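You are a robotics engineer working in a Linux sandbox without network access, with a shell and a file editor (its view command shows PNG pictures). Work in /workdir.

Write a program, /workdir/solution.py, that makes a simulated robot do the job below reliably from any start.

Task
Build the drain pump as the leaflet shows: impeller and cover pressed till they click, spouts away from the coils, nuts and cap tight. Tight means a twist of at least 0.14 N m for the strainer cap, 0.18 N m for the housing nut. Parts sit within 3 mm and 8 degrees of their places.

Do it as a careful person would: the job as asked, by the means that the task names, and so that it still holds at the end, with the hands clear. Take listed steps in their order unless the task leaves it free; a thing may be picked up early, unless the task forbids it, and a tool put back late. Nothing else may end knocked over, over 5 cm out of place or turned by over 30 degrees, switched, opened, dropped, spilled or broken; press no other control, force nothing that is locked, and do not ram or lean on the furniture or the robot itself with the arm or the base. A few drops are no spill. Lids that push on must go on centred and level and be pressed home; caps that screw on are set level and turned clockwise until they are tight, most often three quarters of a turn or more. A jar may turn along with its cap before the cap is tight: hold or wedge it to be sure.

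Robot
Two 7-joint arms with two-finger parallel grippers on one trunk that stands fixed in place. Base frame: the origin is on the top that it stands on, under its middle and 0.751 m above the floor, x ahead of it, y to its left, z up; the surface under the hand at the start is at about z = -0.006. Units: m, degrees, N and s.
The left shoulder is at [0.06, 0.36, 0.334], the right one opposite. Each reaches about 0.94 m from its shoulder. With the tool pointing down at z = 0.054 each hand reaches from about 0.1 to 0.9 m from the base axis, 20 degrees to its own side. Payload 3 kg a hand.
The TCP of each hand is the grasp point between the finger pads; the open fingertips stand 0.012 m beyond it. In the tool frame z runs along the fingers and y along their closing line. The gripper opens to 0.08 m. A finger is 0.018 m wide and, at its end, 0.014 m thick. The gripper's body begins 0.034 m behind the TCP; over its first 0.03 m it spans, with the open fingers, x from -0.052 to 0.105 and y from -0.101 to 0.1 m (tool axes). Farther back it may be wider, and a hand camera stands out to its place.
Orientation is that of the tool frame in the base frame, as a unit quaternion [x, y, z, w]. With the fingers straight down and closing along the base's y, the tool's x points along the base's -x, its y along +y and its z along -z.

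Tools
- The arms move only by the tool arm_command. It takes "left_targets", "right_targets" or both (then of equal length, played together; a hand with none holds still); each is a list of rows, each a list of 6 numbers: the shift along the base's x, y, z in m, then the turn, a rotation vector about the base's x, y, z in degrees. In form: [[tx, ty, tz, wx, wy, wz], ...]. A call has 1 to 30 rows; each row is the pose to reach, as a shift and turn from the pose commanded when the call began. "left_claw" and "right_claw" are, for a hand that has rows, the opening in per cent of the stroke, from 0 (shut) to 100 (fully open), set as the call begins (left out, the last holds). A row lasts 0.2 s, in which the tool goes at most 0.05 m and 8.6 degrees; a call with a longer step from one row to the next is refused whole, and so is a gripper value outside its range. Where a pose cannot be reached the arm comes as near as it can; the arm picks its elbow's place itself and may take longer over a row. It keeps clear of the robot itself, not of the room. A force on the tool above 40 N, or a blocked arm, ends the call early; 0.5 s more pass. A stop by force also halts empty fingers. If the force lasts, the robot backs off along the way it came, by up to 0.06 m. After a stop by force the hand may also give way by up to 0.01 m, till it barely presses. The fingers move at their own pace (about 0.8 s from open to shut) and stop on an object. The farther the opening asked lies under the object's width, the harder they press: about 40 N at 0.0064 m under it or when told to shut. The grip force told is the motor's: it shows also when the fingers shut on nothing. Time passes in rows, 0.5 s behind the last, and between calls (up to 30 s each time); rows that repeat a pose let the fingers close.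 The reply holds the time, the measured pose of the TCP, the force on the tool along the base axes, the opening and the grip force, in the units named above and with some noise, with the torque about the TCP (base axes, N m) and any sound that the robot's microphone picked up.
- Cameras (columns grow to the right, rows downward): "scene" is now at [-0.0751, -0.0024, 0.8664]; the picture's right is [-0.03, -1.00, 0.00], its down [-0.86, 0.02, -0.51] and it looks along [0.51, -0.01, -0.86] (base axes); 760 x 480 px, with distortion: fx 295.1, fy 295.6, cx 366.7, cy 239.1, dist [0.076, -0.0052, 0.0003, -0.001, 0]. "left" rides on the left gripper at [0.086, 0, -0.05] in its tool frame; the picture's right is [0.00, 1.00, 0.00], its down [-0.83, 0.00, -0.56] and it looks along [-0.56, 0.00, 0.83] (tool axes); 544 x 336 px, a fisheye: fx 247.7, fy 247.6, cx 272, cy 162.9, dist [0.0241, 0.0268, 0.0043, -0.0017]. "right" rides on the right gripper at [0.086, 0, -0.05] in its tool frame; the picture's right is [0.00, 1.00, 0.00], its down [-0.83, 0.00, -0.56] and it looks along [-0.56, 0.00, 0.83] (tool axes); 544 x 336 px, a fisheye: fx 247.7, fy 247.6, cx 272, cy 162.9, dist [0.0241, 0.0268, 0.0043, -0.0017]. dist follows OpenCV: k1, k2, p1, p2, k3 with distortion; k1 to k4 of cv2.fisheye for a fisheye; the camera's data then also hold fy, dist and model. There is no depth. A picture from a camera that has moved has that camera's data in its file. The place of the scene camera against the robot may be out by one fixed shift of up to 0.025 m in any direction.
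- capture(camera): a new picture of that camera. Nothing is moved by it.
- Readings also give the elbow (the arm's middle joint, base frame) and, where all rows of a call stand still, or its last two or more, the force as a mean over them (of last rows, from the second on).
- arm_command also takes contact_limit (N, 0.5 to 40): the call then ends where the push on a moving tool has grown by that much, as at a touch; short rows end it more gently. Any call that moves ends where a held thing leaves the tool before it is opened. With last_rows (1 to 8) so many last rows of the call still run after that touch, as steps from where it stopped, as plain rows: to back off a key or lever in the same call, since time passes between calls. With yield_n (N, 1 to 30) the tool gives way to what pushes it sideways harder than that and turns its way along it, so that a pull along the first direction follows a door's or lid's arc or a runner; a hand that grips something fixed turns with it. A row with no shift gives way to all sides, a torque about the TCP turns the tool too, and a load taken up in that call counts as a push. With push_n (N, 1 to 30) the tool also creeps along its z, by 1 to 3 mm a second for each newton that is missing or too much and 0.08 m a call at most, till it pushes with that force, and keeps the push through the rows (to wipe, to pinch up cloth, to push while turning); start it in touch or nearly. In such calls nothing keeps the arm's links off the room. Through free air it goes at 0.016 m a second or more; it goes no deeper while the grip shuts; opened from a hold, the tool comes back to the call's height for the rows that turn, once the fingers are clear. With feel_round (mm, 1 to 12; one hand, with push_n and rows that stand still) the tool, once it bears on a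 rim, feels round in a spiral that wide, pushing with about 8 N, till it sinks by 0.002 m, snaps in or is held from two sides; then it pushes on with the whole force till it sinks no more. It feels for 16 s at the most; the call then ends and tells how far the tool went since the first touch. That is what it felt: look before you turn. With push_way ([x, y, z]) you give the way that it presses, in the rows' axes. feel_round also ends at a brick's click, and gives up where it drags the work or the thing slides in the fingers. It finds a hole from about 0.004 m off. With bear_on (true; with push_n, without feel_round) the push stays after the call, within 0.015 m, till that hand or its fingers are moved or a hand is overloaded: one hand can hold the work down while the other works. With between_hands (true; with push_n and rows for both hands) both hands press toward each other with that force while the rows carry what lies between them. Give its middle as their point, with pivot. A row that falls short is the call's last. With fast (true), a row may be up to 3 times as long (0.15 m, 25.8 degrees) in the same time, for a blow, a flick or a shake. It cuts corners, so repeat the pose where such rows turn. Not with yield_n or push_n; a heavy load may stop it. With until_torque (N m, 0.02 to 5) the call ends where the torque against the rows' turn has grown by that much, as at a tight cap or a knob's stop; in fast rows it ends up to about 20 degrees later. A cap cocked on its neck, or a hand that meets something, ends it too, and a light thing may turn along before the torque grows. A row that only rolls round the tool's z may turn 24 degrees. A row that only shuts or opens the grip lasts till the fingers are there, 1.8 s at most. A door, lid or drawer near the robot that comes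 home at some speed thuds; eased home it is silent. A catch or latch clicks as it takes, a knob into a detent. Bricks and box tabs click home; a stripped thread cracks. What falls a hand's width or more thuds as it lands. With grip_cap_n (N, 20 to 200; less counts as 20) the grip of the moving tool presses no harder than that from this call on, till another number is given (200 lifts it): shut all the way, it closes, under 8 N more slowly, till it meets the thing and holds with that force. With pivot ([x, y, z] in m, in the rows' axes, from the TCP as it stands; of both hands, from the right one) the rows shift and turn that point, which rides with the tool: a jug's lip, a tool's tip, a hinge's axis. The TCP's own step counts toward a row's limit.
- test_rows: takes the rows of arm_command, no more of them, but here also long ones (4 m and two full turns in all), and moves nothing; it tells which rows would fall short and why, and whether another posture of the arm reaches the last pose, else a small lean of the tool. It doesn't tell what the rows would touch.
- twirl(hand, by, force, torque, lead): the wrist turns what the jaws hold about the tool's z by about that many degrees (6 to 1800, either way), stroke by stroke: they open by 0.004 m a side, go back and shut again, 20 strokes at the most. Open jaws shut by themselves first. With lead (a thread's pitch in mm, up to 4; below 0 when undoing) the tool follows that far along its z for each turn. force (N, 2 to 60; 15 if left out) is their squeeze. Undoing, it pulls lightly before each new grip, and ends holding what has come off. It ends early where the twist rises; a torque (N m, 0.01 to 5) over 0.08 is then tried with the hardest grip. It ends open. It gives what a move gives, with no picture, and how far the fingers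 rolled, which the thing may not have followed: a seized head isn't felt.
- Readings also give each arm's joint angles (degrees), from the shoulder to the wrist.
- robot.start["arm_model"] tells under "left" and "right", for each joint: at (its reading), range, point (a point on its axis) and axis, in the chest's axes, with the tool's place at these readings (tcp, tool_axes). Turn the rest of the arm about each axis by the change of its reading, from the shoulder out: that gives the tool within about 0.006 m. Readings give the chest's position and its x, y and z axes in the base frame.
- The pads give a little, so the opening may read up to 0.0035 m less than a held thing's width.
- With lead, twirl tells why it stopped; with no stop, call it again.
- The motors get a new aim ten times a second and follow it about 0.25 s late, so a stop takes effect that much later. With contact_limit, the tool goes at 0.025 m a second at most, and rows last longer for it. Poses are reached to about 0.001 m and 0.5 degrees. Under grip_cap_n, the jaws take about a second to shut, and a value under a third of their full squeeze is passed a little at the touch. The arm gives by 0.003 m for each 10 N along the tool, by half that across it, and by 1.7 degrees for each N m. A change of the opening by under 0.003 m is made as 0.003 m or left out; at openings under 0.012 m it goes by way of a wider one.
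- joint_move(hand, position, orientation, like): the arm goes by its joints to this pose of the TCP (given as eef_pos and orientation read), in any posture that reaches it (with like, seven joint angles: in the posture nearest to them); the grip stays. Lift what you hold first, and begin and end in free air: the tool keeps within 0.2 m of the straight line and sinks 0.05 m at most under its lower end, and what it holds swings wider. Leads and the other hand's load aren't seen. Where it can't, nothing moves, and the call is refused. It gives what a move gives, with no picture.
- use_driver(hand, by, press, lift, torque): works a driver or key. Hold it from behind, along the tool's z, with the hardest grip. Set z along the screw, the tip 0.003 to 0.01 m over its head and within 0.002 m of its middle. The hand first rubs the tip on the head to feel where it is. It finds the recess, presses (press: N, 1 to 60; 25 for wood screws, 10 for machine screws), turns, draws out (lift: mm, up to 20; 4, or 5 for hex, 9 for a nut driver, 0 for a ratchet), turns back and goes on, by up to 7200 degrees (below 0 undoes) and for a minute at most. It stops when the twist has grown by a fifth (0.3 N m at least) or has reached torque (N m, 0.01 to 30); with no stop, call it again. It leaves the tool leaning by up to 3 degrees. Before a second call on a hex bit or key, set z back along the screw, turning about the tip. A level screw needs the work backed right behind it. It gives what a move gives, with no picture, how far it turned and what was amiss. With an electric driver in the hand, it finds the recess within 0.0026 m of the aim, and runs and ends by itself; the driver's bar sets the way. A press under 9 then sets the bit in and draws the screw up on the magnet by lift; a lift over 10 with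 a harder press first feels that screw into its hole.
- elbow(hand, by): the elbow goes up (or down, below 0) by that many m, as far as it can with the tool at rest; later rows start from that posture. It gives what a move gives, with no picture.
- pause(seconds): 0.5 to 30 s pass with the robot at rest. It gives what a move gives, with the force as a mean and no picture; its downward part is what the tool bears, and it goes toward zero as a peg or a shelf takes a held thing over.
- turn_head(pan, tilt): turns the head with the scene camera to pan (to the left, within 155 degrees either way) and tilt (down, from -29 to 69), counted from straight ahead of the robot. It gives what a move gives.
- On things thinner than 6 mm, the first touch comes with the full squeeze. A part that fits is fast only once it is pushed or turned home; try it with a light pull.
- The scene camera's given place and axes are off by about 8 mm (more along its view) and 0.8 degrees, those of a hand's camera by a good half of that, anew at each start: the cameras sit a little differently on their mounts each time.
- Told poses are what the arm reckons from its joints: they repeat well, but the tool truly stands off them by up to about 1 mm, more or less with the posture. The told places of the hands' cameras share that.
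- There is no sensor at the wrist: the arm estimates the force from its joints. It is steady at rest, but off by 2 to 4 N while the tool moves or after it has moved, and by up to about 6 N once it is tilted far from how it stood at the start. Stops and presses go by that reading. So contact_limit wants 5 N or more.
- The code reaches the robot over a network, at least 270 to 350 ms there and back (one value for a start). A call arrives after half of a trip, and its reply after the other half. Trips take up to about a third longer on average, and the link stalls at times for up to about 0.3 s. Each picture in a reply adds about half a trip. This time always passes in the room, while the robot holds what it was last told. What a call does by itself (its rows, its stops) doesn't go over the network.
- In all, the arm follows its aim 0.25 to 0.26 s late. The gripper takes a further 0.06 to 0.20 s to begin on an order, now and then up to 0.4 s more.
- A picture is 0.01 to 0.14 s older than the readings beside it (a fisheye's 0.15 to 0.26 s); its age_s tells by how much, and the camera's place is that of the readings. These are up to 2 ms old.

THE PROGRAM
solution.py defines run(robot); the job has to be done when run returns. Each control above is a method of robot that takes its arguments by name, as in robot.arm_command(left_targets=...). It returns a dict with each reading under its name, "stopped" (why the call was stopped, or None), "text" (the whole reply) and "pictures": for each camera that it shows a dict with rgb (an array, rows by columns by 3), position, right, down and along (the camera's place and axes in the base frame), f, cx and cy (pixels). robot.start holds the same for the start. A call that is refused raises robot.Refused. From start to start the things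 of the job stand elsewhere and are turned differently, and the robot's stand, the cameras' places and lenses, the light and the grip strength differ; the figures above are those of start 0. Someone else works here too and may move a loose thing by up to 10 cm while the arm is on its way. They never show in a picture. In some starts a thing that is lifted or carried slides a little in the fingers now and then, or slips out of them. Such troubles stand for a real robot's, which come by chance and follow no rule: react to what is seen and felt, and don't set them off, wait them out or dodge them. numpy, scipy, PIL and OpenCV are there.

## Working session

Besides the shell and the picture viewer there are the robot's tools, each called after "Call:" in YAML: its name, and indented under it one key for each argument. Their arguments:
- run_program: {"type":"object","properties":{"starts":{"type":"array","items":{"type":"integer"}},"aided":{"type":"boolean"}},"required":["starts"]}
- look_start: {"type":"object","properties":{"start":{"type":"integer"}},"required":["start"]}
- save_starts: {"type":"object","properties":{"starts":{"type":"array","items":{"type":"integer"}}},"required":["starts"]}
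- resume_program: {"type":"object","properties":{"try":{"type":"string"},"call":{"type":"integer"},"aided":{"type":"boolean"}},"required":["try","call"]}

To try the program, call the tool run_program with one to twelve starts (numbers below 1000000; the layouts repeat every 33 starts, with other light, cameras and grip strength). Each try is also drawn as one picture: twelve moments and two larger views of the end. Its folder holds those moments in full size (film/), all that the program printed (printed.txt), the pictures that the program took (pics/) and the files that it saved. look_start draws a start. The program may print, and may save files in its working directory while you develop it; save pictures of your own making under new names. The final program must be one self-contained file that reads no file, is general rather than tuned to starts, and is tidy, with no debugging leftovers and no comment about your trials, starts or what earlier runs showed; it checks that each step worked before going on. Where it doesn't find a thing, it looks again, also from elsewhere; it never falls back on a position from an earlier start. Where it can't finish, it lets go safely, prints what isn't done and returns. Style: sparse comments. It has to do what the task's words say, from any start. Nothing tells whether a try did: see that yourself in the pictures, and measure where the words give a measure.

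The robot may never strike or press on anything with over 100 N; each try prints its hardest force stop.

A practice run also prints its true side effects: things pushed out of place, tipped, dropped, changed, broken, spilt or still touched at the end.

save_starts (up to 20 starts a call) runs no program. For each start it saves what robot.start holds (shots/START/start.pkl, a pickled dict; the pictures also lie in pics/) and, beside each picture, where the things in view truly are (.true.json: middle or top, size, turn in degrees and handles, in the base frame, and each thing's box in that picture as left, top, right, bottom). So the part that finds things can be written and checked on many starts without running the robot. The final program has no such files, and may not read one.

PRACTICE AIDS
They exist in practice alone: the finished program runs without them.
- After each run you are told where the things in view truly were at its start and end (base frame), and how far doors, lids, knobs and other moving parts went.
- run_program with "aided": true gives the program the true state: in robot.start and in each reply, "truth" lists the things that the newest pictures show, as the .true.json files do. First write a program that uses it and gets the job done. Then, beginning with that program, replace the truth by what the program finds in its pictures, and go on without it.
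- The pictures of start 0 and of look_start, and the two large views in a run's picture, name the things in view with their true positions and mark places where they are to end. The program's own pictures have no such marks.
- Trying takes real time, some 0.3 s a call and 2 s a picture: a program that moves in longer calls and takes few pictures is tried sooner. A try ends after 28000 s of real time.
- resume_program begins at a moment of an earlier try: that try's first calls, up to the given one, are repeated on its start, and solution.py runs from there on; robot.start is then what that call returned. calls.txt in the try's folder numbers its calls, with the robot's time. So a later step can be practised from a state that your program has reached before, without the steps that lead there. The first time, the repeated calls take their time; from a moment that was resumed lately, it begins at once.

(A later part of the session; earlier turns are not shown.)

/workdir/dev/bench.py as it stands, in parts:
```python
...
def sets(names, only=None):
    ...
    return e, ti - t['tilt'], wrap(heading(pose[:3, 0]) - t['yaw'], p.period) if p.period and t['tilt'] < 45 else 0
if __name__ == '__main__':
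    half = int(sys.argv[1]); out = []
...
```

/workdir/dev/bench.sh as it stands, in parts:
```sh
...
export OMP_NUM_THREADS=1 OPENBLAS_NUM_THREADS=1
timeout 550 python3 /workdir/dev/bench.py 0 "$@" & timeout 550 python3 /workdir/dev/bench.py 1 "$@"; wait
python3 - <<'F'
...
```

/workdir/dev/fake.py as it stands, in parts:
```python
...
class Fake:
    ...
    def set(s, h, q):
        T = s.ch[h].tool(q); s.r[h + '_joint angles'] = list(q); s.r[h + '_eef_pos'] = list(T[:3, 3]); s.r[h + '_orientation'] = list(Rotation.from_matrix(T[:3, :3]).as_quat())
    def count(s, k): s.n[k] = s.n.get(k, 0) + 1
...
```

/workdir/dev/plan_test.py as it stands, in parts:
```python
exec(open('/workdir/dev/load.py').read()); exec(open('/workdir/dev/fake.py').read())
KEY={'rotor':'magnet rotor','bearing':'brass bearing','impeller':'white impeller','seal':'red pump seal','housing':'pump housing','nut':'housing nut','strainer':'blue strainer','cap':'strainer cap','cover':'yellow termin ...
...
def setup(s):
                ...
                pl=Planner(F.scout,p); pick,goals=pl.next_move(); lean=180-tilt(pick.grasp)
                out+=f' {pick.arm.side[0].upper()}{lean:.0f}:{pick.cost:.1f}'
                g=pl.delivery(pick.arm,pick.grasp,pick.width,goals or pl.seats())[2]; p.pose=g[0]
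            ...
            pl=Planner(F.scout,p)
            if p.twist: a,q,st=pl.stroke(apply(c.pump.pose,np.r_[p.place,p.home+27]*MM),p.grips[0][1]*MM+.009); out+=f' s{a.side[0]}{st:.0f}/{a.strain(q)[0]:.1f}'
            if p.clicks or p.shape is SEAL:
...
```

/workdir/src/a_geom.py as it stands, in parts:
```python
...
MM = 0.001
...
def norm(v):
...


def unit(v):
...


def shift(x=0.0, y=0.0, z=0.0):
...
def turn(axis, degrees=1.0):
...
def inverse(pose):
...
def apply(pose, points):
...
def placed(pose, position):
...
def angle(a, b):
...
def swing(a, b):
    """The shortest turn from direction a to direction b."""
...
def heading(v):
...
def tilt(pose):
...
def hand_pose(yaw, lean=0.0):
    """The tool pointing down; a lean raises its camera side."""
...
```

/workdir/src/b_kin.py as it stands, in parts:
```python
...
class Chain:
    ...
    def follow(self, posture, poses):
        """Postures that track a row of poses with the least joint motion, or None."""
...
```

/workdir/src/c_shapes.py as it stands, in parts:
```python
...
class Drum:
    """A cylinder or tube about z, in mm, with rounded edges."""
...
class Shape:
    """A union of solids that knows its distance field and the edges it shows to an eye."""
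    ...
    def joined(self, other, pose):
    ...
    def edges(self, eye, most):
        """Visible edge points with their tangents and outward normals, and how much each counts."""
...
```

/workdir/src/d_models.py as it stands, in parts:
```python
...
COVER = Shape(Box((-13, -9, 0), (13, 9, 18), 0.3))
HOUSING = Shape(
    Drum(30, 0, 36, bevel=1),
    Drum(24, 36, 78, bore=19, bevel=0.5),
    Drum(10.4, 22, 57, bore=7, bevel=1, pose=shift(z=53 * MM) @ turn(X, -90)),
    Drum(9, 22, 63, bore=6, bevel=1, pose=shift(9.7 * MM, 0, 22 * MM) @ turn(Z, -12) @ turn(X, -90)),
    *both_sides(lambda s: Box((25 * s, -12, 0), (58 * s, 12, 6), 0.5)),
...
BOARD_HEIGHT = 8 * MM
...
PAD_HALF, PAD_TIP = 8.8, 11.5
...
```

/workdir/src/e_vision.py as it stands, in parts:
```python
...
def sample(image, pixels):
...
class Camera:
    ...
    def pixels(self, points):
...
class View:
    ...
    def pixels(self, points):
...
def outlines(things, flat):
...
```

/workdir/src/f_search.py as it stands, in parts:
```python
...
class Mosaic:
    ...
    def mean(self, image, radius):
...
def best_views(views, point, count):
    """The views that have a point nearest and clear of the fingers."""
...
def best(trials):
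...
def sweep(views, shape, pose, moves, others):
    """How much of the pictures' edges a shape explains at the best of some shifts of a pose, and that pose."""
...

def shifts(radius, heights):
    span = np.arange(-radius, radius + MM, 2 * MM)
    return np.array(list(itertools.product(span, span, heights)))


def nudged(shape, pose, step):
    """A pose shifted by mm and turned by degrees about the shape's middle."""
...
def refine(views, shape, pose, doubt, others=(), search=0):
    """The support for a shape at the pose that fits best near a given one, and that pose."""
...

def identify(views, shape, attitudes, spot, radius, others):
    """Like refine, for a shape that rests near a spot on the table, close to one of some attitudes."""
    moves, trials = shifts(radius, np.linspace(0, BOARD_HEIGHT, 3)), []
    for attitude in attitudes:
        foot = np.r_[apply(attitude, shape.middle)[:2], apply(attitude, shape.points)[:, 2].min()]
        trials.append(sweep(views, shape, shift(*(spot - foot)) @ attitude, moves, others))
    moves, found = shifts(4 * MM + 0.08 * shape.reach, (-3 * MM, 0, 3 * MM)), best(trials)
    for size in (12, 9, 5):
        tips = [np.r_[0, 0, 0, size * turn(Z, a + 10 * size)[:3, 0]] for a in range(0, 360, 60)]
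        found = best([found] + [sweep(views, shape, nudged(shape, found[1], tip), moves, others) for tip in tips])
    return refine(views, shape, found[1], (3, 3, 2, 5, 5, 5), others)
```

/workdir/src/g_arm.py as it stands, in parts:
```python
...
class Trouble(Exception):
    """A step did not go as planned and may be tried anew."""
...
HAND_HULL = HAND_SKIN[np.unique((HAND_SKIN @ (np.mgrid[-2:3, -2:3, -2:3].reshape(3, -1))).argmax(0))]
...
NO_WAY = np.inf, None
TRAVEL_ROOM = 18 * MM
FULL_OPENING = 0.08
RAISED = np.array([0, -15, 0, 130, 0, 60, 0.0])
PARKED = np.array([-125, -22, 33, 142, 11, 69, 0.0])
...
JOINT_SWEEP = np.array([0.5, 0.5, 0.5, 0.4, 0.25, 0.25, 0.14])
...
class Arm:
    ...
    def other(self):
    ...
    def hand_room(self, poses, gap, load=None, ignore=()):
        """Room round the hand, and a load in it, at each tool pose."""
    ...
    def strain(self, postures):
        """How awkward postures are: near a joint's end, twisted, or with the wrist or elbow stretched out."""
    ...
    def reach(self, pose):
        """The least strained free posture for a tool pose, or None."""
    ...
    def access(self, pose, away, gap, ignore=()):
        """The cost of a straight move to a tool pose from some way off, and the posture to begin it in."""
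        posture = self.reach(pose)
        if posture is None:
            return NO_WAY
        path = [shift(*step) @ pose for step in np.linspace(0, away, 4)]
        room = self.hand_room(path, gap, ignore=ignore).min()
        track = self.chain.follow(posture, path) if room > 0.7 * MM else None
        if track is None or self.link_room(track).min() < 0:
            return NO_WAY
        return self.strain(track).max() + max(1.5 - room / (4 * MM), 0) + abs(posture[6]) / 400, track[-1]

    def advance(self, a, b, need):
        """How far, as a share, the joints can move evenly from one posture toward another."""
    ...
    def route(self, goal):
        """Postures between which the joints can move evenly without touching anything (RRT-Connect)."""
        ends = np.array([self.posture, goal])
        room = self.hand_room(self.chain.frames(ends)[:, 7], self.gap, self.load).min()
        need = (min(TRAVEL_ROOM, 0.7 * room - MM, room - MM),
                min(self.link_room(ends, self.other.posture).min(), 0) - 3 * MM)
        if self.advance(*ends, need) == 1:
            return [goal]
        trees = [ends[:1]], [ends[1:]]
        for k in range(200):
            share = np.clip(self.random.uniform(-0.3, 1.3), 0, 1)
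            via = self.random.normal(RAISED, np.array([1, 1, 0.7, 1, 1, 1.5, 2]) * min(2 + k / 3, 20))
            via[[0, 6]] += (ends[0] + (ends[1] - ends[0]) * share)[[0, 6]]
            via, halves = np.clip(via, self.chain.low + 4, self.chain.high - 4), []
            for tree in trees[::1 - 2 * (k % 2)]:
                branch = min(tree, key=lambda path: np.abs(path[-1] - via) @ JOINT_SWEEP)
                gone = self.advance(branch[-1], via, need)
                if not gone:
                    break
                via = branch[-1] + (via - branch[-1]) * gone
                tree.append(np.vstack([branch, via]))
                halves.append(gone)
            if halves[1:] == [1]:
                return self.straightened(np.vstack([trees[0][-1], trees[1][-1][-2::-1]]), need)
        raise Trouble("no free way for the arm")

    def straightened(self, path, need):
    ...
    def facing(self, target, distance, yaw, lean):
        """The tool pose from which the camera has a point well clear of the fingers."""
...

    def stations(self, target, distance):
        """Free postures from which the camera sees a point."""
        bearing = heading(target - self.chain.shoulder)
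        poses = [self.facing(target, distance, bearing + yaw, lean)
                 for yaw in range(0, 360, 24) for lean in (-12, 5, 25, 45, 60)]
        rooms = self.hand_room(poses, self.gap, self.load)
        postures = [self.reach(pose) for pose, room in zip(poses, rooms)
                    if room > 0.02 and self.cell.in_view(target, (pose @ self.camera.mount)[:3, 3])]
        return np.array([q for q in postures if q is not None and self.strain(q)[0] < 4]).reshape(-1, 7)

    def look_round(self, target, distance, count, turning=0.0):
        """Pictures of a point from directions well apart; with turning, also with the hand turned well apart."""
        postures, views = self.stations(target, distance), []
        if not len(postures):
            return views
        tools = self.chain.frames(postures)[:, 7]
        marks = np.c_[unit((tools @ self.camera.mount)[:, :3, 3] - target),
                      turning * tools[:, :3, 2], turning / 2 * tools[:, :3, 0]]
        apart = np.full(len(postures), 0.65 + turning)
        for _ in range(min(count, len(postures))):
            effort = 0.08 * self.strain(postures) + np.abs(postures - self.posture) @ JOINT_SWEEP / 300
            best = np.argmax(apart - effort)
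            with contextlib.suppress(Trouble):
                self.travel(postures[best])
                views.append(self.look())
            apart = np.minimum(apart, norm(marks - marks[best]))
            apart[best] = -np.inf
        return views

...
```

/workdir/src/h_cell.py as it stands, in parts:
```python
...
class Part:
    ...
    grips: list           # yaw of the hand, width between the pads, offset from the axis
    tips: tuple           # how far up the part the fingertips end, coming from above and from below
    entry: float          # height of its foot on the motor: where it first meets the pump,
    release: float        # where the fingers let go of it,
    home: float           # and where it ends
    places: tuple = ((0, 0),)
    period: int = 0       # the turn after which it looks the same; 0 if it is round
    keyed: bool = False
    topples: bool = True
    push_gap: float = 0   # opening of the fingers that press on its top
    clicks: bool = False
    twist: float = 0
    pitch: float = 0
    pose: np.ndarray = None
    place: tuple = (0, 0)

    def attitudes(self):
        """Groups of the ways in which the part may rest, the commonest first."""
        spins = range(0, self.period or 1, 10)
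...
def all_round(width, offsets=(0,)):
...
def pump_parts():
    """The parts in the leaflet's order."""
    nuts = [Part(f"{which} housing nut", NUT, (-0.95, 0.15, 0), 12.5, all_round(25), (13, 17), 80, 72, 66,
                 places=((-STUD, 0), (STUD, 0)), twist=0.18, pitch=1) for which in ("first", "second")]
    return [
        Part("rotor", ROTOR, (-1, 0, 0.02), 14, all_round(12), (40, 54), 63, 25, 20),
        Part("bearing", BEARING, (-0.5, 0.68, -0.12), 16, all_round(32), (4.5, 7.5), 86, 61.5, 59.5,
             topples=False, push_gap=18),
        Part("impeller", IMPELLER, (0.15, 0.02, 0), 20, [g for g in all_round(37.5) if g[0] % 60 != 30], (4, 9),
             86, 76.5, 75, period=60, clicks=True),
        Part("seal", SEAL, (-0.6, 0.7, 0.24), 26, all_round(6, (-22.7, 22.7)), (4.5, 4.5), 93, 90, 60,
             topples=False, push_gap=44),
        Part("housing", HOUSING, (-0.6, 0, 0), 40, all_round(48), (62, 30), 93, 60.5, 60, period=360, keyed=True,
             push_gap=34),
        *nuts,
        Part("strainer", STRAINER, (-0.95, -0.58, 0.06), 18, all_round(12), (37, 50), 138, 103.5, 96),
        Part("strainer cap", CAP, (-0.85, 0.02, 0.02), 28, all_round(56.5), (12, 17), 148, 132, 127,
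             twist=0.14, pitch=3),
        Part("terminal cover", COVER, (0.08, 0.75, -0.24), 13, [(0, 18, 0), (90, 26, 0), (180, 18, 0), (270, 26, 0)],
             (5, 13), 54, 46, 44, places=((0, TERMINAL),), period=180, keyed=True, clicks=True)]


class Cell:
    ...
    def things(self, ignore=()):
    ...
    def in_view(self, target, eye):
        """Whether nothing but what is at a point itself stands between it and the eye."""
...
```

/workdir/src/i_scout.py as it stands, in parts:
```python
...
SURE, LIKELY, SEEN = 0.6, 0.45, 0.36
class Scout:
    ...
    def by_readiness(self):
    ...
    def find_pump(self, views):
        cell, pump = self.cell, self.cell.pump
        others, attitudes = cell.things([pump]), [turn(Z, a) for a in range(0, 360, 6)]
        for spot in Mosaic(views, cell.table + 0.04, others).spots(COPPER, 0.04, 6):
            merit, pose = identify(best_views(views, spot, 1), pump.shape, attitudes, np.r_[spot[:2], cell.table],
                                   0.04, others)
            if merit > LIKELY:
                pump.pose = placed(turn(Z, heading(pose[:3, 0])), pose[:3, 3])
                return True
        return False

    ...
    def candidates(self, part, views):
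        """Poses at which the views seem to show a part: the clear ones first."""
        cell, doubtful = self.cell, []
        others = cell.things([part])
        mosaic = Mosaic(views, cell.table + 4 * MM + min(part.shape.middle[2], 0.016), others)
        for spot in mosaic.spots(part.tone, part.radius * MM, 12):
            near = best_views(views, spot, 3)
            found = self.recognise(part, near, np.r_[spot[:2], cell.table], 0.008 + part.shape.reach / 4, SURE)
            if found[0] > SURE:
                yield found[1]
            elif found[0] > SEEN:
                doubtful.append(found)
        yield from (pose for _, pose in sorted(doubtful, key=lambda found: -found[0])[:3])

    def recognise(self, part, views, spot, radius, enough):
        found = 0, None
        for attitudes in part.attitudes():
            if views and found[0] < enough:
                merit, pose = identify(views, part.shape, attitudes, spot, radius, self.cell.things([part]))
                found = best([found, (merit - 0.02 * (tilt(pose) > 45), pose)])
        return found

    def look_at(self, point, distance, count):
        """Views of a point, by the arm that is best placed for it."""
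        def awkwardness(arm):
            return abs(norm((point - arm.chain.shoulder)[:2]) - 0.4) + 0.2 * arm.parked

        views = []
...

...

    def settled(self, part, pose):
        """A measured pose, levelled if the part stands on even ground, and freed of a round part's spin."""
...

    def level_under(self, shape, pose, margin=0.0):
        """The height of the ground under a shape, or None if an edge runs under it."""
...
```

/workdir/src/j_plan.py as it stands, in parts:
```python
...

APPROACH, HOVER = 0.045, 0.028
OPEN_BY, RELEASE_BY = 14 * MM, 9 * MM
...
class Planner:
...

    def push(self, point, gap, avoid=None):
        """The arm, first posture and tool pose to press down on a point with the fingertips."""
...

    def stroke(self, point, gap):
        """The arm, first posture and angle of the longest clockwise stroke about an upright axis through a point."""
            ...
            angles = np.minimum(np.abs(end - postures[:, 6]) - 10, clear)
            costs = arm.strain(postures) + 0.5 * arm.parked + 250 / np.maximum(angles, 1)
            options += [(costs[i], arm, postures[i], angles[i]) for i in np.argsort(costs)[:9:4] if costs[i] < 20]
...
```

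```bash
cd /workdir && python3 - <<'E'
def sub(p, *pairs):
    s = open(p).read()
    for a, b in zip(pairs[::2], pairs[1::2]):
        assert s.count(a) == 1, (p, a[:60], s.count(a))
        s = s.replace(a, b)
    open(p, 'w').write(s)
import inspect
open('dev/ed.py','w').write('''def sub(p, *pairs):
    s = open(p).read()
    for a, b in zip(pairs[::2], pairs[1::2]):
        assert s.count(a) == 1, (p, a[:60], s.count(a))
        s = s.replace(a, b)
    open(p, 'w').write(s)
def block(p, start, end, new):
    s = open(p).read(); assert s.count(start) == 1, (p, start, s.count(start))
    i = s.index(start); j = s.index(end, i + 1) if end else len(s)
    open(p, 'w').write(s[:i] + new + s[j:])
''')
exec(open('dev/ed.py').read())
sub('src/d_models.py', "Drum(30, 0, 36, bevel=1)", "Drum(30, 0, 41, bevel=0.5)", "Drum(24, 36, 78,", "Drum(24, 41, 78,",
    "Drum(10.4, 22, 57, bore=7, bevel=1,", "Drum(10.8, 22, 57, bore=8, bevel=0.8,", "Drum(9, 22, 63, bore=6, bevel=1,", "Drum(9, 22, 63, bore=5.6, bevel=0.8,")
block('src/f_search.py', 'def identify(', None, '''def climb(views, shape, pose, others):
    """Tips, turns and shifts a shape for as long as it then explains more edges."""
    moves = shifts(4 * MM + 0.08 * shape.reach, (-3 * MM, 0, 3 * MM))
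    found = sweep(views, shape, pose, moves, others)
    for size in (12, 9, 5, 3):
        turns = [turn(Z, a + 10 * size)[:3, 0] for a in range(0, 360, 60)] + [Z / 2, -Z / 2]
        poses = [nudged(shape, found[1], np.r_[0, 0, 0, size * axis]) for axis in turns]
        found = best([found] + [sweep(views, shape, pose, moves, others) for pose in poses])
    return found[1]


def identify(views, shape, attitudes, spot, moves, others):
    """Like refine, for a shape that rests within some shifts of a spot, close to one of some attitudes."""
    trials, fits = [], []
    for attitude in attitudes:
        foot = np.r_[apply(attitude, shape.middle)[:2], apply(attitude, shape.points)[:, 2].min()]
        trials.append(sweep(views, shape, shift(*(spot - foot)) @ attitude, moves, others))
    rough = best(trials)[1]
    for start in (rough, climb(views, shape, rough, others)):
        merit, pose = refine(views, shape, start, (3, 3, 2, 5, 5, 5), others)
        sunk = spot[2] - apply(pose, shape.points)[:, 2].min()
        fits.append((merit - 20 * max(sunk - 8 * MM, 0), pose))
    return best(fits)


''')
sub('src/f_search.py', "def shifts(radius, heights):", "def shifts(radius, heights=(0, BOARD_HEIGHT / 2, BOARD_HEIGHT)):")
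sub('src/i_scout.py', "                                   0.04, others)", "                                   shifts(0.04), others)",
    """            near = best_views(views, spot, 3)
            found = self.recognise(part, near, np.r_[spot[:2], cell.table], 0.008 + part.shape.reach / 4, SURE)
""", """            moves = shifts(0.008 + part.shape.reach / 4)
            found = self.recognise(part, best_views(views, spot, 3), np.r_[spot[:2], cell.table], moves, SURE)
""", "def recognise(self, part, views, spot, radius, enough)", "def recognise(self, part, views, spot, moves, enough)",
    "attitudes, spot, radius, self.cell", "attitudes, spot, moves, self.cell")
block('src/i_scout.py', '    def look_at(', '    def settled(', '''    def look_at(self, point, distance, count, side=None):
        """Views of a point, if need be from a given side, by the arm that is best placed for it."""
        def awkwardness(arm):
            return abs(norm((point - arm.chain.shoulder)[:2]) - 0.4) + 0.3 * arm.parked

        views = []
        for arm in sorted(self.cell.arms, key=awkwardness):
            if len(views) < min(count, 2):
                views += arm.look_round(point, distance, count, side=side)
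        return views

    def inspect(self, part, pose):
        """Looks closely at where a part should be; if it is there, measures its pose."""
        part.pose, middle = pose, apply(pose, part.shape.middle)
        foot = max(apply(pose, part.shape.points)[:, 2].min() - BOARD_HEIGHT, self.cell.table)
        views = self.look_at(middle, 0.15 + 0.6 * part.shape.reach, 3)
        merit, pose = self.recognise(part, views, np.r_[middle[:2], foot], shifts(0.012), 0.7)
        part.pose = None
        if merit > LIKELY:
            part.pose = pose
            part.pose = self.settled(part, self.hollow_down(pose, views) if part.shape is COVER else pose)
        return part.pose is not None

    def hollow_down(self, pose, views):
        """The cover's pose, rolled so that its foot is the one long face that is open."""
        about = shift(*COVER.middle)
        rolls = sorted((pose @ about @ turn(X, a) @ inverse(about) for a in range(0, 360, 90)), key=tilt)
        inner = np.mgrid[-5:6:2, -2:3:2, :1].reshape(3, -1).T * MM
        frame = np.mgrid[-11:12:22, -4:5:2, :1].reshape(3, -1).T * MM
        for roll in rolls[:0:-1]:
            def frontal(view):
                return unit(roll[:3, 3] - view.pose[:3, 3]) @ roll[:3, 2]

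            if max(map(frontal, views)) < SIDE_ON:
                views = views + self.look_at(roll[:3, 3], 0.17, 1, side=-roll[:3, 2])
            view = max(views, key=frontal)
            seen = refine([view], COVER, roll, (1, 1, 1, 0.01, 0.01, 0.01), search=3)[1]
            within, around = (sample(view.image, view.pixels(apply(seen, points))).mean() for points in (inner, frame))
            if frontal(view) > 0.3 and within < 0.8 * around:
                return roll
        return rolls[0]

''')
sub('src/g_arm.py', '''    def stations(self, target, distance):
        """Free postures from which the camera sees a point."""
        bearing = heading(target - self.chain.shoulder)
        poses = [self.facing(target, distance, bearing + yaw, lean)
                 for yaw in range(0, 360, 24) for lean in (-12, 5, 25, 45, 60)]
        rooms = self.hand_room(poses, self.gap, self.load)
        postures = [self.reach(pose) for pose, room in zip(poses, rooms)
                    if room > 0.02 and self.cell.in_view(target, (pose @ self.camera.mount)[:3, 3])]
''', '''    def stations(self, target, distance, side):
        """Free postures from which the camera sees a point."""
        bearing = heading(target - self.chain.shoulder)
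        poses = np.array([self.facing(target, distance, bearing + yaw, lean)
                          for yaw in range(0, 360, 24) for lean in (-12, 5, 25, 45, 60)])
        rooms, eyes = self.hand_room(poses, self.gap, self.load), (poses @ self.camera.mount)[:, :3, 3]
        postures = [self.reach(pose) for pose, room, eye in zip(poses, rooms, eyes) if room > 0.02
                    and (side is None or unit(eye - target) @ side > SIDE_ON) and self.cell.in_view(target, eye)]
''', "count, turning=0.0):", "count, turning=0.0, side=None):", "self.stations(target, distance), []", "self.stations(target, distance, side), []",
 "TRAVEL_ROOM = 18 * MM\n", "TRAVEL_ROOM = 18 * MM\nSIDE_ON = 0.42\n",
 '''            return [goal]
        trees = [ends[:1]], [ends[1:]]
''', '''            return [goal]
        for height in (0.11, 0.16, 0.21, 0.27):
            path = [ends[0], *(self.lifted(posture, height) for posture in ends), goal]
            if all(self.advance(path[k], path[k + 1], need) == 1 for k in (1, 0, 2)):
                return self.straightened(path, need)
        return self.straightened(self.detour(ends, need), need)

    def lifted(self, posture, height):
        tool = self.chain.tool(posture)
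        track = self.chain.follow(posture, [shift(z=z) @ tool for z in np.linspace(0, max(height - tool[2, 3], 0), 5)])
        return posture if track is None else track[-1]

    def detour(self, ends, need):
        """A free path between two postures, by RRT-Connect."""
        trees = [ends[:1]], [ends[1:]]
''', "without touching anything (RRT-Connect).", "without touching anything.",
 "return self.straightened(np.vstack([trees[0][-1], trees[1][-1][-2::-1]]), need)", "return np.vstack([trees[0][-1], trees[1][-1][-2::-1]])",
 '''        posture = self.reach(pose)
        if posture is None:
            return NO_WAY
        path = [shift(*step) @ pose for step in np.linspace(0, away, 4)]
        room = self.hand_room(path, gap, ignore=ignore).min()
        track = self.chain.follow(posture, path) if room > 0.7 * MM else None
''', '''        if apply(pose, HAND_HULL)[:, 2].min() < self.cell.table + 3 * MM:
            return NO_WAY
        path = [shift(*step) @ pose for step in np.linspace(0, away, 4)]
        room = self.hand_room(path, gap, ignore=ignore).min()
        posture = self.reach(pose) if room > 0.7 * MM else None
        track = None if posture is None else self.chain.follow(posture, path)
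''')
sub('src/h_cell.py', "    topples: bool = True\n", "    topples: bool = True\n    rights: float = 20    # the tilt from which it falls back on its foot\n",
 "63, 25, 20),", "63, 25, 20, rights=4),", "twist=0.18, pitch=1) for which in", "rights=14, twist=0.18, pitch=1) for which in",
 '''all_round(48), (62, 30), 93, 60.5, 60, period=360, keyed=True,
             push_gap=34),''', '''[g for g in all_round(48) if abs(g[0] % 180 - 90) < 20], (62, 30),
             80, 60.5, 60, period=360, keyed=True, push_gap=34),''', "topples=False, push_gap=44)", "topples=False)")
block('src/j_plan.py', 'APPROACH, HOVER', '    def push(', '''APPROACH, HOVER = 0.045, 0.032
OPEN_BY, RELEASE_BY = 14 * MM, 9 * MM
EASY, AWKWARD = 7.5, 14
CHANGE_ARMS = 1.2


@dataclasses.dataclass
class Goal:
    """A pose at which a part is let go, and the height from which it is lowered."""

    pose: np.ndarray
    rise: float = APPROACH
    leeway: float = 0

    def eased(self, shape, grasp):
        """The goal, tipped within its leeway so that a hand with this grasp leans less."""
        down = (self.pose @ grasp)[:3, 2]
        tip = turn(unit(np.cross(down, -Z)), np.clip(angle(down, -Z) - 26, 0, self.leeway))
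        pose = placed(tip @ self.pose, self.pose[:3, 3])
        sunk = (shape.points @ self.pose[2, :3]).min() - (shape.points @ pose[2, :3]).min()
        return Goal(shift(z=sunk) @ pose, self.rise)


@dataclasses.dataclass
class Pick:
    cost: float
    arm: Arm = None
    grasp: np.ndarray = None
    width: float = 0.0
    posture: np.ndarray = None


@dataclasses.dataclass
class Load:
    part: Part
    pose: np.ndarray
    width: float
    seen: np.ndarray = None


def cheapest(options):
    return min(options, key=lambda option: option[0], default=(np.inf, None, None))


class Planner:
    """Chooses arms and grasps for one part, with all other things where they are now."""

    def __init__(self, scout, part):
        self.scout, self.cell, self.part, self.known = scout, scout.cell, part, {}

    def access(self, arm, pose, away, gap, ignore):
        key = arm.side, gap, len(ignore), (np.r_[pose.ravel(), away].round(4) + 0).tobytes()
        if key not in self.known:
            self.known[key] = arm.access(pose, away, gap, ignore)
        return self.known[key]

    def seats(self):
        part, taken = self.part, [other.place for other in self.cell.fitted if other.shape is self.part.shape]
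        return [Goal(self.cell.pump.pose @ seat, (part.entry - part.release) * MM + HOVER)
                for place in part.places if place not in taken for seat in part.seats(place, part.release)]

    def standing(self, spot):
        return [Goal(shift(*spot) @ turn(Z, yaw), leeway=self.part.rights)
                for yaw in range(0, 360, 30 if self.part.keyed else 15)]

    def lying(self, spot):
        poses = [turn(Z, yaw) @ turn(Y, 90) @ turn(Z, spin)
                 for yaw in range(0, 360, 45) for spin in ((90, 270) if self.part.keyed else (0,))]
        return [Goal(placed(pose, spot - Z * (self.part.shape.points @ pose[2, :3]).min())) for pose in poses]

    def delivery(self, arm, grasp, width, goals, start):
        """The cost, first posture and goal of the best way to lower the part with a grasp, from a posture."""
        options = []
        for goal in goals:
            goal = goal.eased(self.part.shape, grasp) if goal.leeway else goal
            tool = goal.pose @ grasp
            if tool[2, 2] < -0.25:
                cost, posture = self.access(arm, tool, goal.rise * Z, width + RELEASE_BY, [self.part])
                if posture is not None:
                    options.append((cost + np.abs(posture - start)[1:] @ JOINT_SWEEP[1:] / 200, posture, goal))
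        return cheapest(options)

    def transfer(self, pose, goals, limit=np.inf, any_way=False):
        """The best pick of the part at a pose by which one arm can take it to one of the goals."""
        pick, grasps = Pick(limit), self.part.grasps(pose)
        ignore = [] if pose is self.part.pose else [self.part]
        arms = [arm for arm in self.scout.by_readiness()
                if any(norm((goal.pose[:3, 3] - arm.chain.shoulder)[:2]) < 0.9 for goal in goals)]
        for (cost, grasp, width), arm in itertools.product(grasps, arms):
            if cost + 1.7 > pick.cost or pick.arm and any_way:
                break
            tool = pose @ grasp
            for way in (Z, unit(Z - tool[:3, 2])):
                reaching, posture = self.access(arm, tool, APPROACH * way, width + OPEN_BY, ignore)
                if posture is not None or tool[2, 2] < -0.9:
                    break
            cost += reaching + 0.4 * arm.parked
            if cost + 0.7 < pick.cost:
                cost += self.delivery(arm, grasp, width, goals, posture)[0]
                if cost < pick.cost:
                    pick = Pick(cost, arm, grasp, width, posture)
        return pick

    def clearings(self, count):
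        """Even, free spots on the table, those with most room and in easy reach of both arms first."""
        cell, mosaic, shape = self.cell, self.scout.mosaic, self.part.shape
        points = mosaic.points[::6, ::6][(mosaic.seen & (mosaic.mean(mosaic.top, 0.09) > 0.99))[::6, ::6]]
        points = points[norm(points - cell.pump.pose[:3, 3]) < 0.45]
        radius = max(norm(shape.points[:, :2]).max(), shape.high[2] / 2)
        upright = np.concatenate(outlines(cell.things([self.part]), flat=False))
        room = cdist(points[:, :2], upright[upright[:, 2] < 0.2, :2]).min(1) - radius
        stretch = np.max([np.abs(norm((points - arm.chain.shoulder)[:, :2]) - 0.48) for arm in cell.arms], axis=0)
        merit = np.minimum(room, 0.07) - 0.4 * np.maximum(stretch, 0.1)
        disc, spots = Shape(Drum(radius / MM, 0, 1)), []
        for k in np.argsort(-merit):
            if len(spots) < count and room[k] > 0.015 and all(norm(spot - points[k]) > 0.06 for spot in spots):
                level = self.scout.level_under(disc, shift(*points[k]), 5 * MM)
                spots += [] if level is None else [np.r_[points[k, :2], level]]
        return spots

    def next_move(self):
        """A pick and its goals: none if one grasp takes it to the pump, else poses from which it is taken better."""
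        part, seats = self.part, self.seats()
        direct = self.transfer(part.pose, seats, AWKWARD + 6)
        if direct.cost < EASY:
            return direct, None
        spots = self.clearings(5)
        stages = [(self.standing(spot), seats, min(direct.cost - 2, EASY)) for spot in spots]
        if not direct.arm and tilt(part.pose) > 45:
            stages += [(self.lying(spot), self.standing(spot), AWKWARD) for spot in spots]
        for goals, onward, limit in stages:
            if part.keyed or onward is not seats:
                goals = [goal for goal in goals if self.transfer(goal.pose, onward, limit, any_way=True).arm]
            elif not self.transfer(goals[0].pose, onward, limit, any_way=True).arm:
                continue
            pick = self.transfer(part.pose, goals, direct.cost)
            if pick.arm:
                return pick, goals
        if direct.arm:
            return direct, None
        raise Trouble("no arm can take it")

''')
block('src/j_plan.py', '    def push(', '    def stroke(', '''    def push(self, point, gap, along=None):
        """The arm, first posture and tool pose that bring the fingertips down on a point.

        With along, the fingers stand on both sides of the point on about that line.
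        """
        found = np.inf, None, None, None
        yaws = range(0, 360, 15) if along is None else (90, 270, 70, 110, 250, 290)
        zero = heading(self.cell.pump.pose[:3, 0] if along is None else along)
        for lean, arm in itertools.product((0, 12, -12, 20, -20, 28, -28, 40), self.cell.arms):
            cost = (lean / 20) ** 2 + CHANGE_ARMS * arm.parked
            for yaw in yaws if cost + 1 < found[0] else ():
                pose = shift(*point) @ hand_pose(zero + yaw, lean)
                pose = pose @ shift(np.sign(lean) * PAD_HALF * MM, 0, -PAD_TIP * MM)
                effort, posture = arm.access(shift(z=2 * MM) @ pose, APPROACH * Z, gap, [self.part])
                askew = 0 if along is None else abs(yaw % 180 - 90) / 40
                found = cheapest([found, (cost + effort + askew, arm, posture, pose)])
        if found[1] is None:
            raise Trouble("no arm can get at it")
        return found[1:]

''')
sub('src/j_plan.py', "0.5 * arm.parked + 250", "CHANGE_ARMS * arm.parked + 250")
E
cat > dev/plan2.py <<'E'
# planner test on recorded scenes
_n = __name__; __name__ = 'x'
exec(open('/workdir/dev/bench.py').read())
def plan_all(F, tag):
    c = F.cell; out = f'{tag}:'; t0 = time.time()
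    for a in c.arms:
        c.readings[a.side + '_joint angles'] = PARKED
    for p in list(c.loose):
        out += ' | ' + p.name.split()[-1][:3] + ('_' if p.pose is not None and tilt(p.pose) > 45 else '')
        try:
            for _ in range(4):
                if p.pose is None: out += ' ?'; p.place = p.places[-1]; break
                pl = Planner(F.scout, p); pick, goals = pl.next_move(); lean = (180 - tilt(pick.grasp)) * np.sign(pick.grasp[2, 0] + 1e-6)
                if pick.cost > 4.5 or goals or '>' in out[-3:]: out += f' {pick.arm.side[0].upper()}{lean:.0f}:{pick.cost:.1f}'
                g = pl.delivery(pick.arm, pick.grasp, pick.width, goals or pl.seats(), pick.posture)[2]; p.pose = g.pose
                if goals is None:
                    p.place = min(p.places, key=lambda q: norm(apply(inverse(c.pump.pose), g.pose[:3, 3])[:2] / MM - q)); break
                if tilt(p.pose) < 45: p.pose = placed(swing(p.pose[:3, 2], Z) @ p.pose, goals[0].pose[:3, 3])
                out += '>' + '_' * (tilt(p.pose) > 45)
            pl = Planner(F.scout, p)
            if p.twist:
                a, q, st = pl.stroke(apply(c.pump.pose, np.r_[p.place, p.home + 27] * MM), p.grips[0][1] * MM + .009)
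                if st < 65: out += f' s{a.side[0]}{st:.0f}/{a.strain(q)[0]:.1f}'
            if p.clicks: pl.push(apply(c.pump.pose, np.r_[p.place, p.home] * MM + p.shape.high * Z), p.push_gap * MM)
        except Trouble as e: out += f' !!!{e}'
        c.pump.shape = c.pump.shape.joined(p.shape, p.seats(p.place, p.home)[0]); c.loose.remove(p); c.fitted.append(p)
    print(re.sub(r' \| \w+(?= \||$)', '', out), round(time.time() - t0), flush=True)
import re
if _n == '__main__':
  for nm in sys.argv[1:]:
    if '_' not in nm:
        exec(open('/workdir/dev/plan_test.py').read().split('\n', 1)[1].split("if __name__")[0]); exec(open('/workdir/dev/fake.py').read())
        plan_all(setup(int(nm))[0], nm); continue
    poses = {}
    for _, R, p, V, t in sets([nm]):
        R.F.scout.look_at = lambda *a, **k: V[:]; R.F.scout.inspect(p, p.pose); poses[p.name] = p.pose
    for p in R.c.loose: p.pose = poses.get(p.name)
    plan_all(R.F, nm)
E
(timeout 550 python3 dev/plan2.py 029_{35,37,38,41,42,46} > /tmp/a.txt 2>&1 & timeout 550 python3 dev/plan2.py 029_{47,51,55,60,65} 19 > /tmp/b.txt 2>&1; wait; tail -n 12 /tmp/a.txt /tmp/b.txt)
```

```text
==> /tmp/a.txt <==
029_35: | rot_ L72:10.6> R6:2.1 | sea ? | cov L42:4.8 24
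029_37: | str R-42:5.4 | cov_ L-42:6.8 31
029_38: | rot_ R138:6.7>_ L72:12.1> R6:2.4 | nut R42:4.8 49
029_41: | rot_ !!!no arm can take it | nut L24:5.0 | cov R18:2.8> L36:3.9 90
029_42: | nut_ R66:9.2> R6:1.6 | nut sr60/2.3 38
029_46: | bea ? | nut_ L-96:12.8>_ R-42:6.1> L6:1.7 | cov R60:8.2> L36:6.4 50

==> /tmp/b.txt <==
029_47: | rot_ L-66:9.7>_ L-54:8.2> L6:2.1 | nut ? | nut R36:5.4 46
029_51: | cov R-24:5.9 30
029_55: | rot_ L60:8.1> R18:2.7 | cov_ R66:9.8> R36:3.4 40
029_60: | nut sl55/2.0 | nut_ R-30:13.8> L6:1.7 36
029_65: | nut_ R126:7.9>_ R-36:5.3 sr46/0.5 46
19: | nut_ L-66:9.2 | str_ L-96:13.1>_ L-36:5.4 | cov L30:3.0> R-30:4.4 45
```

```bash
cd /workdir; ls; wc -l src/*.py dev/*.py; cat src/a_geom.py src/b_kin.py
```

```text
__pycache__
dev
pics
runs
shots
solution.py
src
start0
v
    98 src/a_geom.py
    96 src/b_kin.py
   157 src/c_shapes.py
    65 src/d_models.py
   211 src/e_vision.py
   137 src/f_search.py
   333 src/g_arm.py
   133 src/h_cell.py
   210 src/i_scout.py
   187 src/j_plan.py
   256 src/k_fit.py
    31 dev/ba.py
    28 dev/bench.py
    45 dev/dims.py
     5 dev/dog.py
    17 dev/e1.py
    34 dev/e2.py
    44 dev/e3.py
    10 dev/ed.py
    25 dev/fake.py
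    15 dev/lg.py
    49 dev/load.py
     9 dev/m1.py
    15 dev/m2.py
    15 dev/m2b.py
    37 dev/m2c.py
    22 dev/m3.py
   126 dev/mlib.py
    10 dev/mont.py
    38 dev/plan2.py
    45 dev/plan_test.py
    15 dev/replay.py
    15 dev/s1.py
     6 dev/showpics.py
     7 dev/truth.py
   125 dev/wrap.py
    54 dev/xlib.py
  2725 total
"""Builds the drain pump of the leaflet: rotor, bearing, impeller, seal, housing, nuts, strainer, cap, cover.

Poses are 4 x 4 matrices in the base frame. Lengths are in metres unless marked MM, angles in degrees.
"""
import contextlib
import copy
import dataclasses
import functools
import itertools

import cv2
import numpy as np
from scipy import ndimage
from scipy.spatial.distance import cdist
from scipy.spatial.transform import Rotation

MM = 0.001
X, Y, Z = np.eye(3)


# ---------------------------------------------------------------- geometry

def norm(v):
    return np.linalg.norm(v, axis=-1)


def unit(v):
    v = np.asarray(v, float)
    return v / (norm(v)[..., None] + 1e-12)


def shift(x=0.0, y=0.0, z=0.0):
    pose = np.eye(4)
    pose[:3, 3] = x, y, z
    return pose


def turn(axis, degrees=1.0):
    pose = np.eye(4)
    pose[:3, :3] = cv2.Rodrigues(np.radians(np.asarray(axis, float) * degrees))[0]
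    return pose


def inverse(pose):
    back = np.eye(4)
    back[:3, :3] = pose[:3, :3].T
    back[:3, 3] = -pose[:3, 3] @ pose[:3, :3]
    return back


def apply(pose, points):
    return np.asarray(points) @ pose[:3, :3].T + pose[:3, 3]


def placed(pose, position):
    pose = pose.copy()
    pose[:3, 3] = position
    return pose


def difference(a, b):
    """Shift and rotation vector, in base axes, that take pose a to pose b."""
    return np.r_[b[:3, 3] - a[:3, 3], Rotation.from_matrix(b[:3, :3] @ a[:3, :3].T).as_rotvec(degrees=True)]


def stepped(pose, step):
    return placed(turn(step[3:]) @ pose, pose[:3, 3] + step[:3])


def angle(a, b):
    return float(np.degrees(np.arccos(np.clip(unit(a) @ unit(b), -1, 1))))


def swing(a, b):
    """The shortest turn from direction a to direction b."""
    axis = np.cross(a, b)
    if norm(axis) < 1e-9:
        axis = np.cross(a, X if abs(a[0]) < 0.9 else Y)
    return turn(unit(axis), angle(a, b))


def heading(v):
    return float(np.degrees(np.arctan2(v[1], v[0])))


def tilt(pose):
    return angle(pose[:3, 2], Z)


def wrap(degrees, period=360.0):
    return (degrees + period / 2) % period - period / 2


def hand_pose(yaw, lean=0.0):
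    """The tool pointing down; a lean raises its camera side."""
    return turn(Z, yaw) @ turn(Y, 180 + lean)


# ---------------------------------------------------------------- kinematics

UPPER_ARM, FOREARM, ELBOW_OFFSET, WRIST_OFFSET, HAND_LENGTH = 0.316, 0.384, 0.0825, 0.088, 0.207
LINKS = [(0, 0, 0), (0, 0, -90), (0, UPPER_ARM, 90), (ELBOW_OFFSET, 0, 90), (-ELBOW_OFFSET, FOREARM, -90),
         (0, 0, 90), (WRIST_OFFSET, 0, 90)]
LINK_POSES = [turn(X, twist) @ shift(along, 0, up) for along, up, twist in LINKS]


def dot(a, b):
    return (a * b).sum(-1)


class Chain:
    """Forward and inverse kinematics of one arm, for many postures at once."""

    def __init__(self, start, side):
        model = start["arm_model"][side]
        self.shoulder = np.add(model["point"][0], start["chest position"])
        self.low, self.high = np.array(model["range"]).T
        mirror = np.sign(model["axis"][0][2])
        self.signs = np.array([mirror, 1, mirror, -1, mirror, -1, mirror])
        self.zeros = np.array([0, 0, 0, 0, 0, 180.0, 180.0])

    def frames(self, postures):
        """Frames of the seven links and of the tool."""
        q = np.radians(np.atleast_2d(postures) * self.signs + self.zeros)
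        joint = np.tile(np.eye(4), (len(q), 1, 1))
        pose, frames = shift(*self.shoulder), []
        for i, link in enumerate(LINK_POSES):
            joint[:, 0, 0] = joint[:, 1, 1] = np.cos(q[:, i])
            joint[:, 1, 0] = np.sin(q[:, i])
            joint[:, 0, 1] = -joint[:, 1, 0]
            pose = pose @ link @ joint
            frames.append(pose)
        return np.stack(frames + [pose @ shift(z=HAND_LENGTH)], axis=1)

    def tool(self, posture):
        return self.frames(posture)[0, 7]

    def slack(self, postures):
        return np.minimum(postures - self.low, self.high - postures)

    def postures(self, pose):
        """Postures within the joint ranges that reach a tool pose, one per last joint angle and branch."""
        last = np.arange(self.low[6] + 2, self.high[6] - 2, 3.0) * self.signs[6] + self.zeros[6]
        q7, wrist, lean = (g.ravel() for g in np.meshgrid(np.radians(last), [1, -1], [1, -1]))
        z7 = pose[:3, 2]
        x6 = np.outer(np.cos(q7), pose[:3, 0]) - np.outer(np.sin(q7), pose[:3, 1])
        reach = pose[:3, 3] - HAND_LENGTH * z7 - WRIST_OFFSET * x6 - self.shoulder
        upper, fore = np.hypot(UPPER_ARM, ELBOW_OFFSET), np.hypot(FOREARM, ELBOW_OFFSET)
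        kink = np.arctan(ELBOW_OFFSET / UPPER_ARM) + np.arctan(ELBOW_OFFSET / FOREARM)
        with np.errstate(invalid="ignore"):
            bend = np.pi + kink - np.arccos((upper ** 2 + fore ** 2 - dot(reach, reach)) / (2 * upper * fore))
            cos, sin = np.cos(bend), np.sin(bend)
            along = FOREARM + UPPER_ARM * cos + ELBOW_OFFSET * sin
            across = ELBOW_OFFSET * (cos - 1) - UPPER_ARM * sin
            a, b = dot(reach, x6), -reach @ z7
            q6 = np.arctan2(a, b) + wrist * np.arccos(along / np.hypot(a, b))
        z5 = np.sin(q6)[:, None] * x6 - np.outer(np.cos(q6), z7)
        x5 = np.cos(q6)[:, None] * x6 + np.outer(np.sin(q6), z7)
        x4 = (reach - along[:, None] * z5) / across[:, None]
        z3 = cos[:, None] * z5 - sin[:, None] * x4
        x3 = sin[:, None] * z5 + cos[:, None] * x4
        q1 = np.arctan2(lean * z3[:, 1], lean * z3[:, 0])
        q2 = lean * np.arccos(np.clip(z3[:, 2], -1, 1))
        z2 = np.stack([-np.sin(q1), np.cos(q1), 0 * q1], axis=1)
        q3 = np.arctan2(dot(x3, z2), dot(x3, np.cross(z2, z3)))
        q5 = np.arctan2(dot(x5, np.cross(z5, x4)), dot(x5, x4))
        q = (np.degrees(np.stack([q1, q2, q3, -bend, q5, q6, q7], axis=1)) - self.zeros) * self.signs
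        q = q[np.isfinite(q).all(1)]
        middle = (self.low + self.high) / 2
        q = middle + wrap(q - middle)
        return q[self.slack(q).min(1) > 1.5]

    def follow(self, posture, poses):
        """Postures that track a row of poses with the least joint motion, or None."""
        q, track = np.array(posture, float), []
        for pose in poses:
            for _ in range(12):
                frames = self.frames(q)[0]
                error = difference(frames[7], pose)
                if norm(error[:3]) < 0.1 * MM and norm(error[3:]) < 0.05:
                    break
                axes = frames[:7, :3, 2] * self.signs[:, None]
                jacobian = np.c_[np.cross(axes, frames[7, :3, 3] - frames[:7, :3, 3]), axes].T
                eased = np.clip(self.slack(q) / 12, 0.05, 1)[:, None] * jacobian.T
                error[3:] = np.radians(error[3:])
                q = q + np.clip(np.degrees(eased @ np.linalg.solve(jacobian @ eased + 1e-5 * np.eye(6), error)), -8, 8)
            else:
                return None
            if self.slack(q).min() < 1:
                return None
            track.append(q)
        return np.array(track)
```

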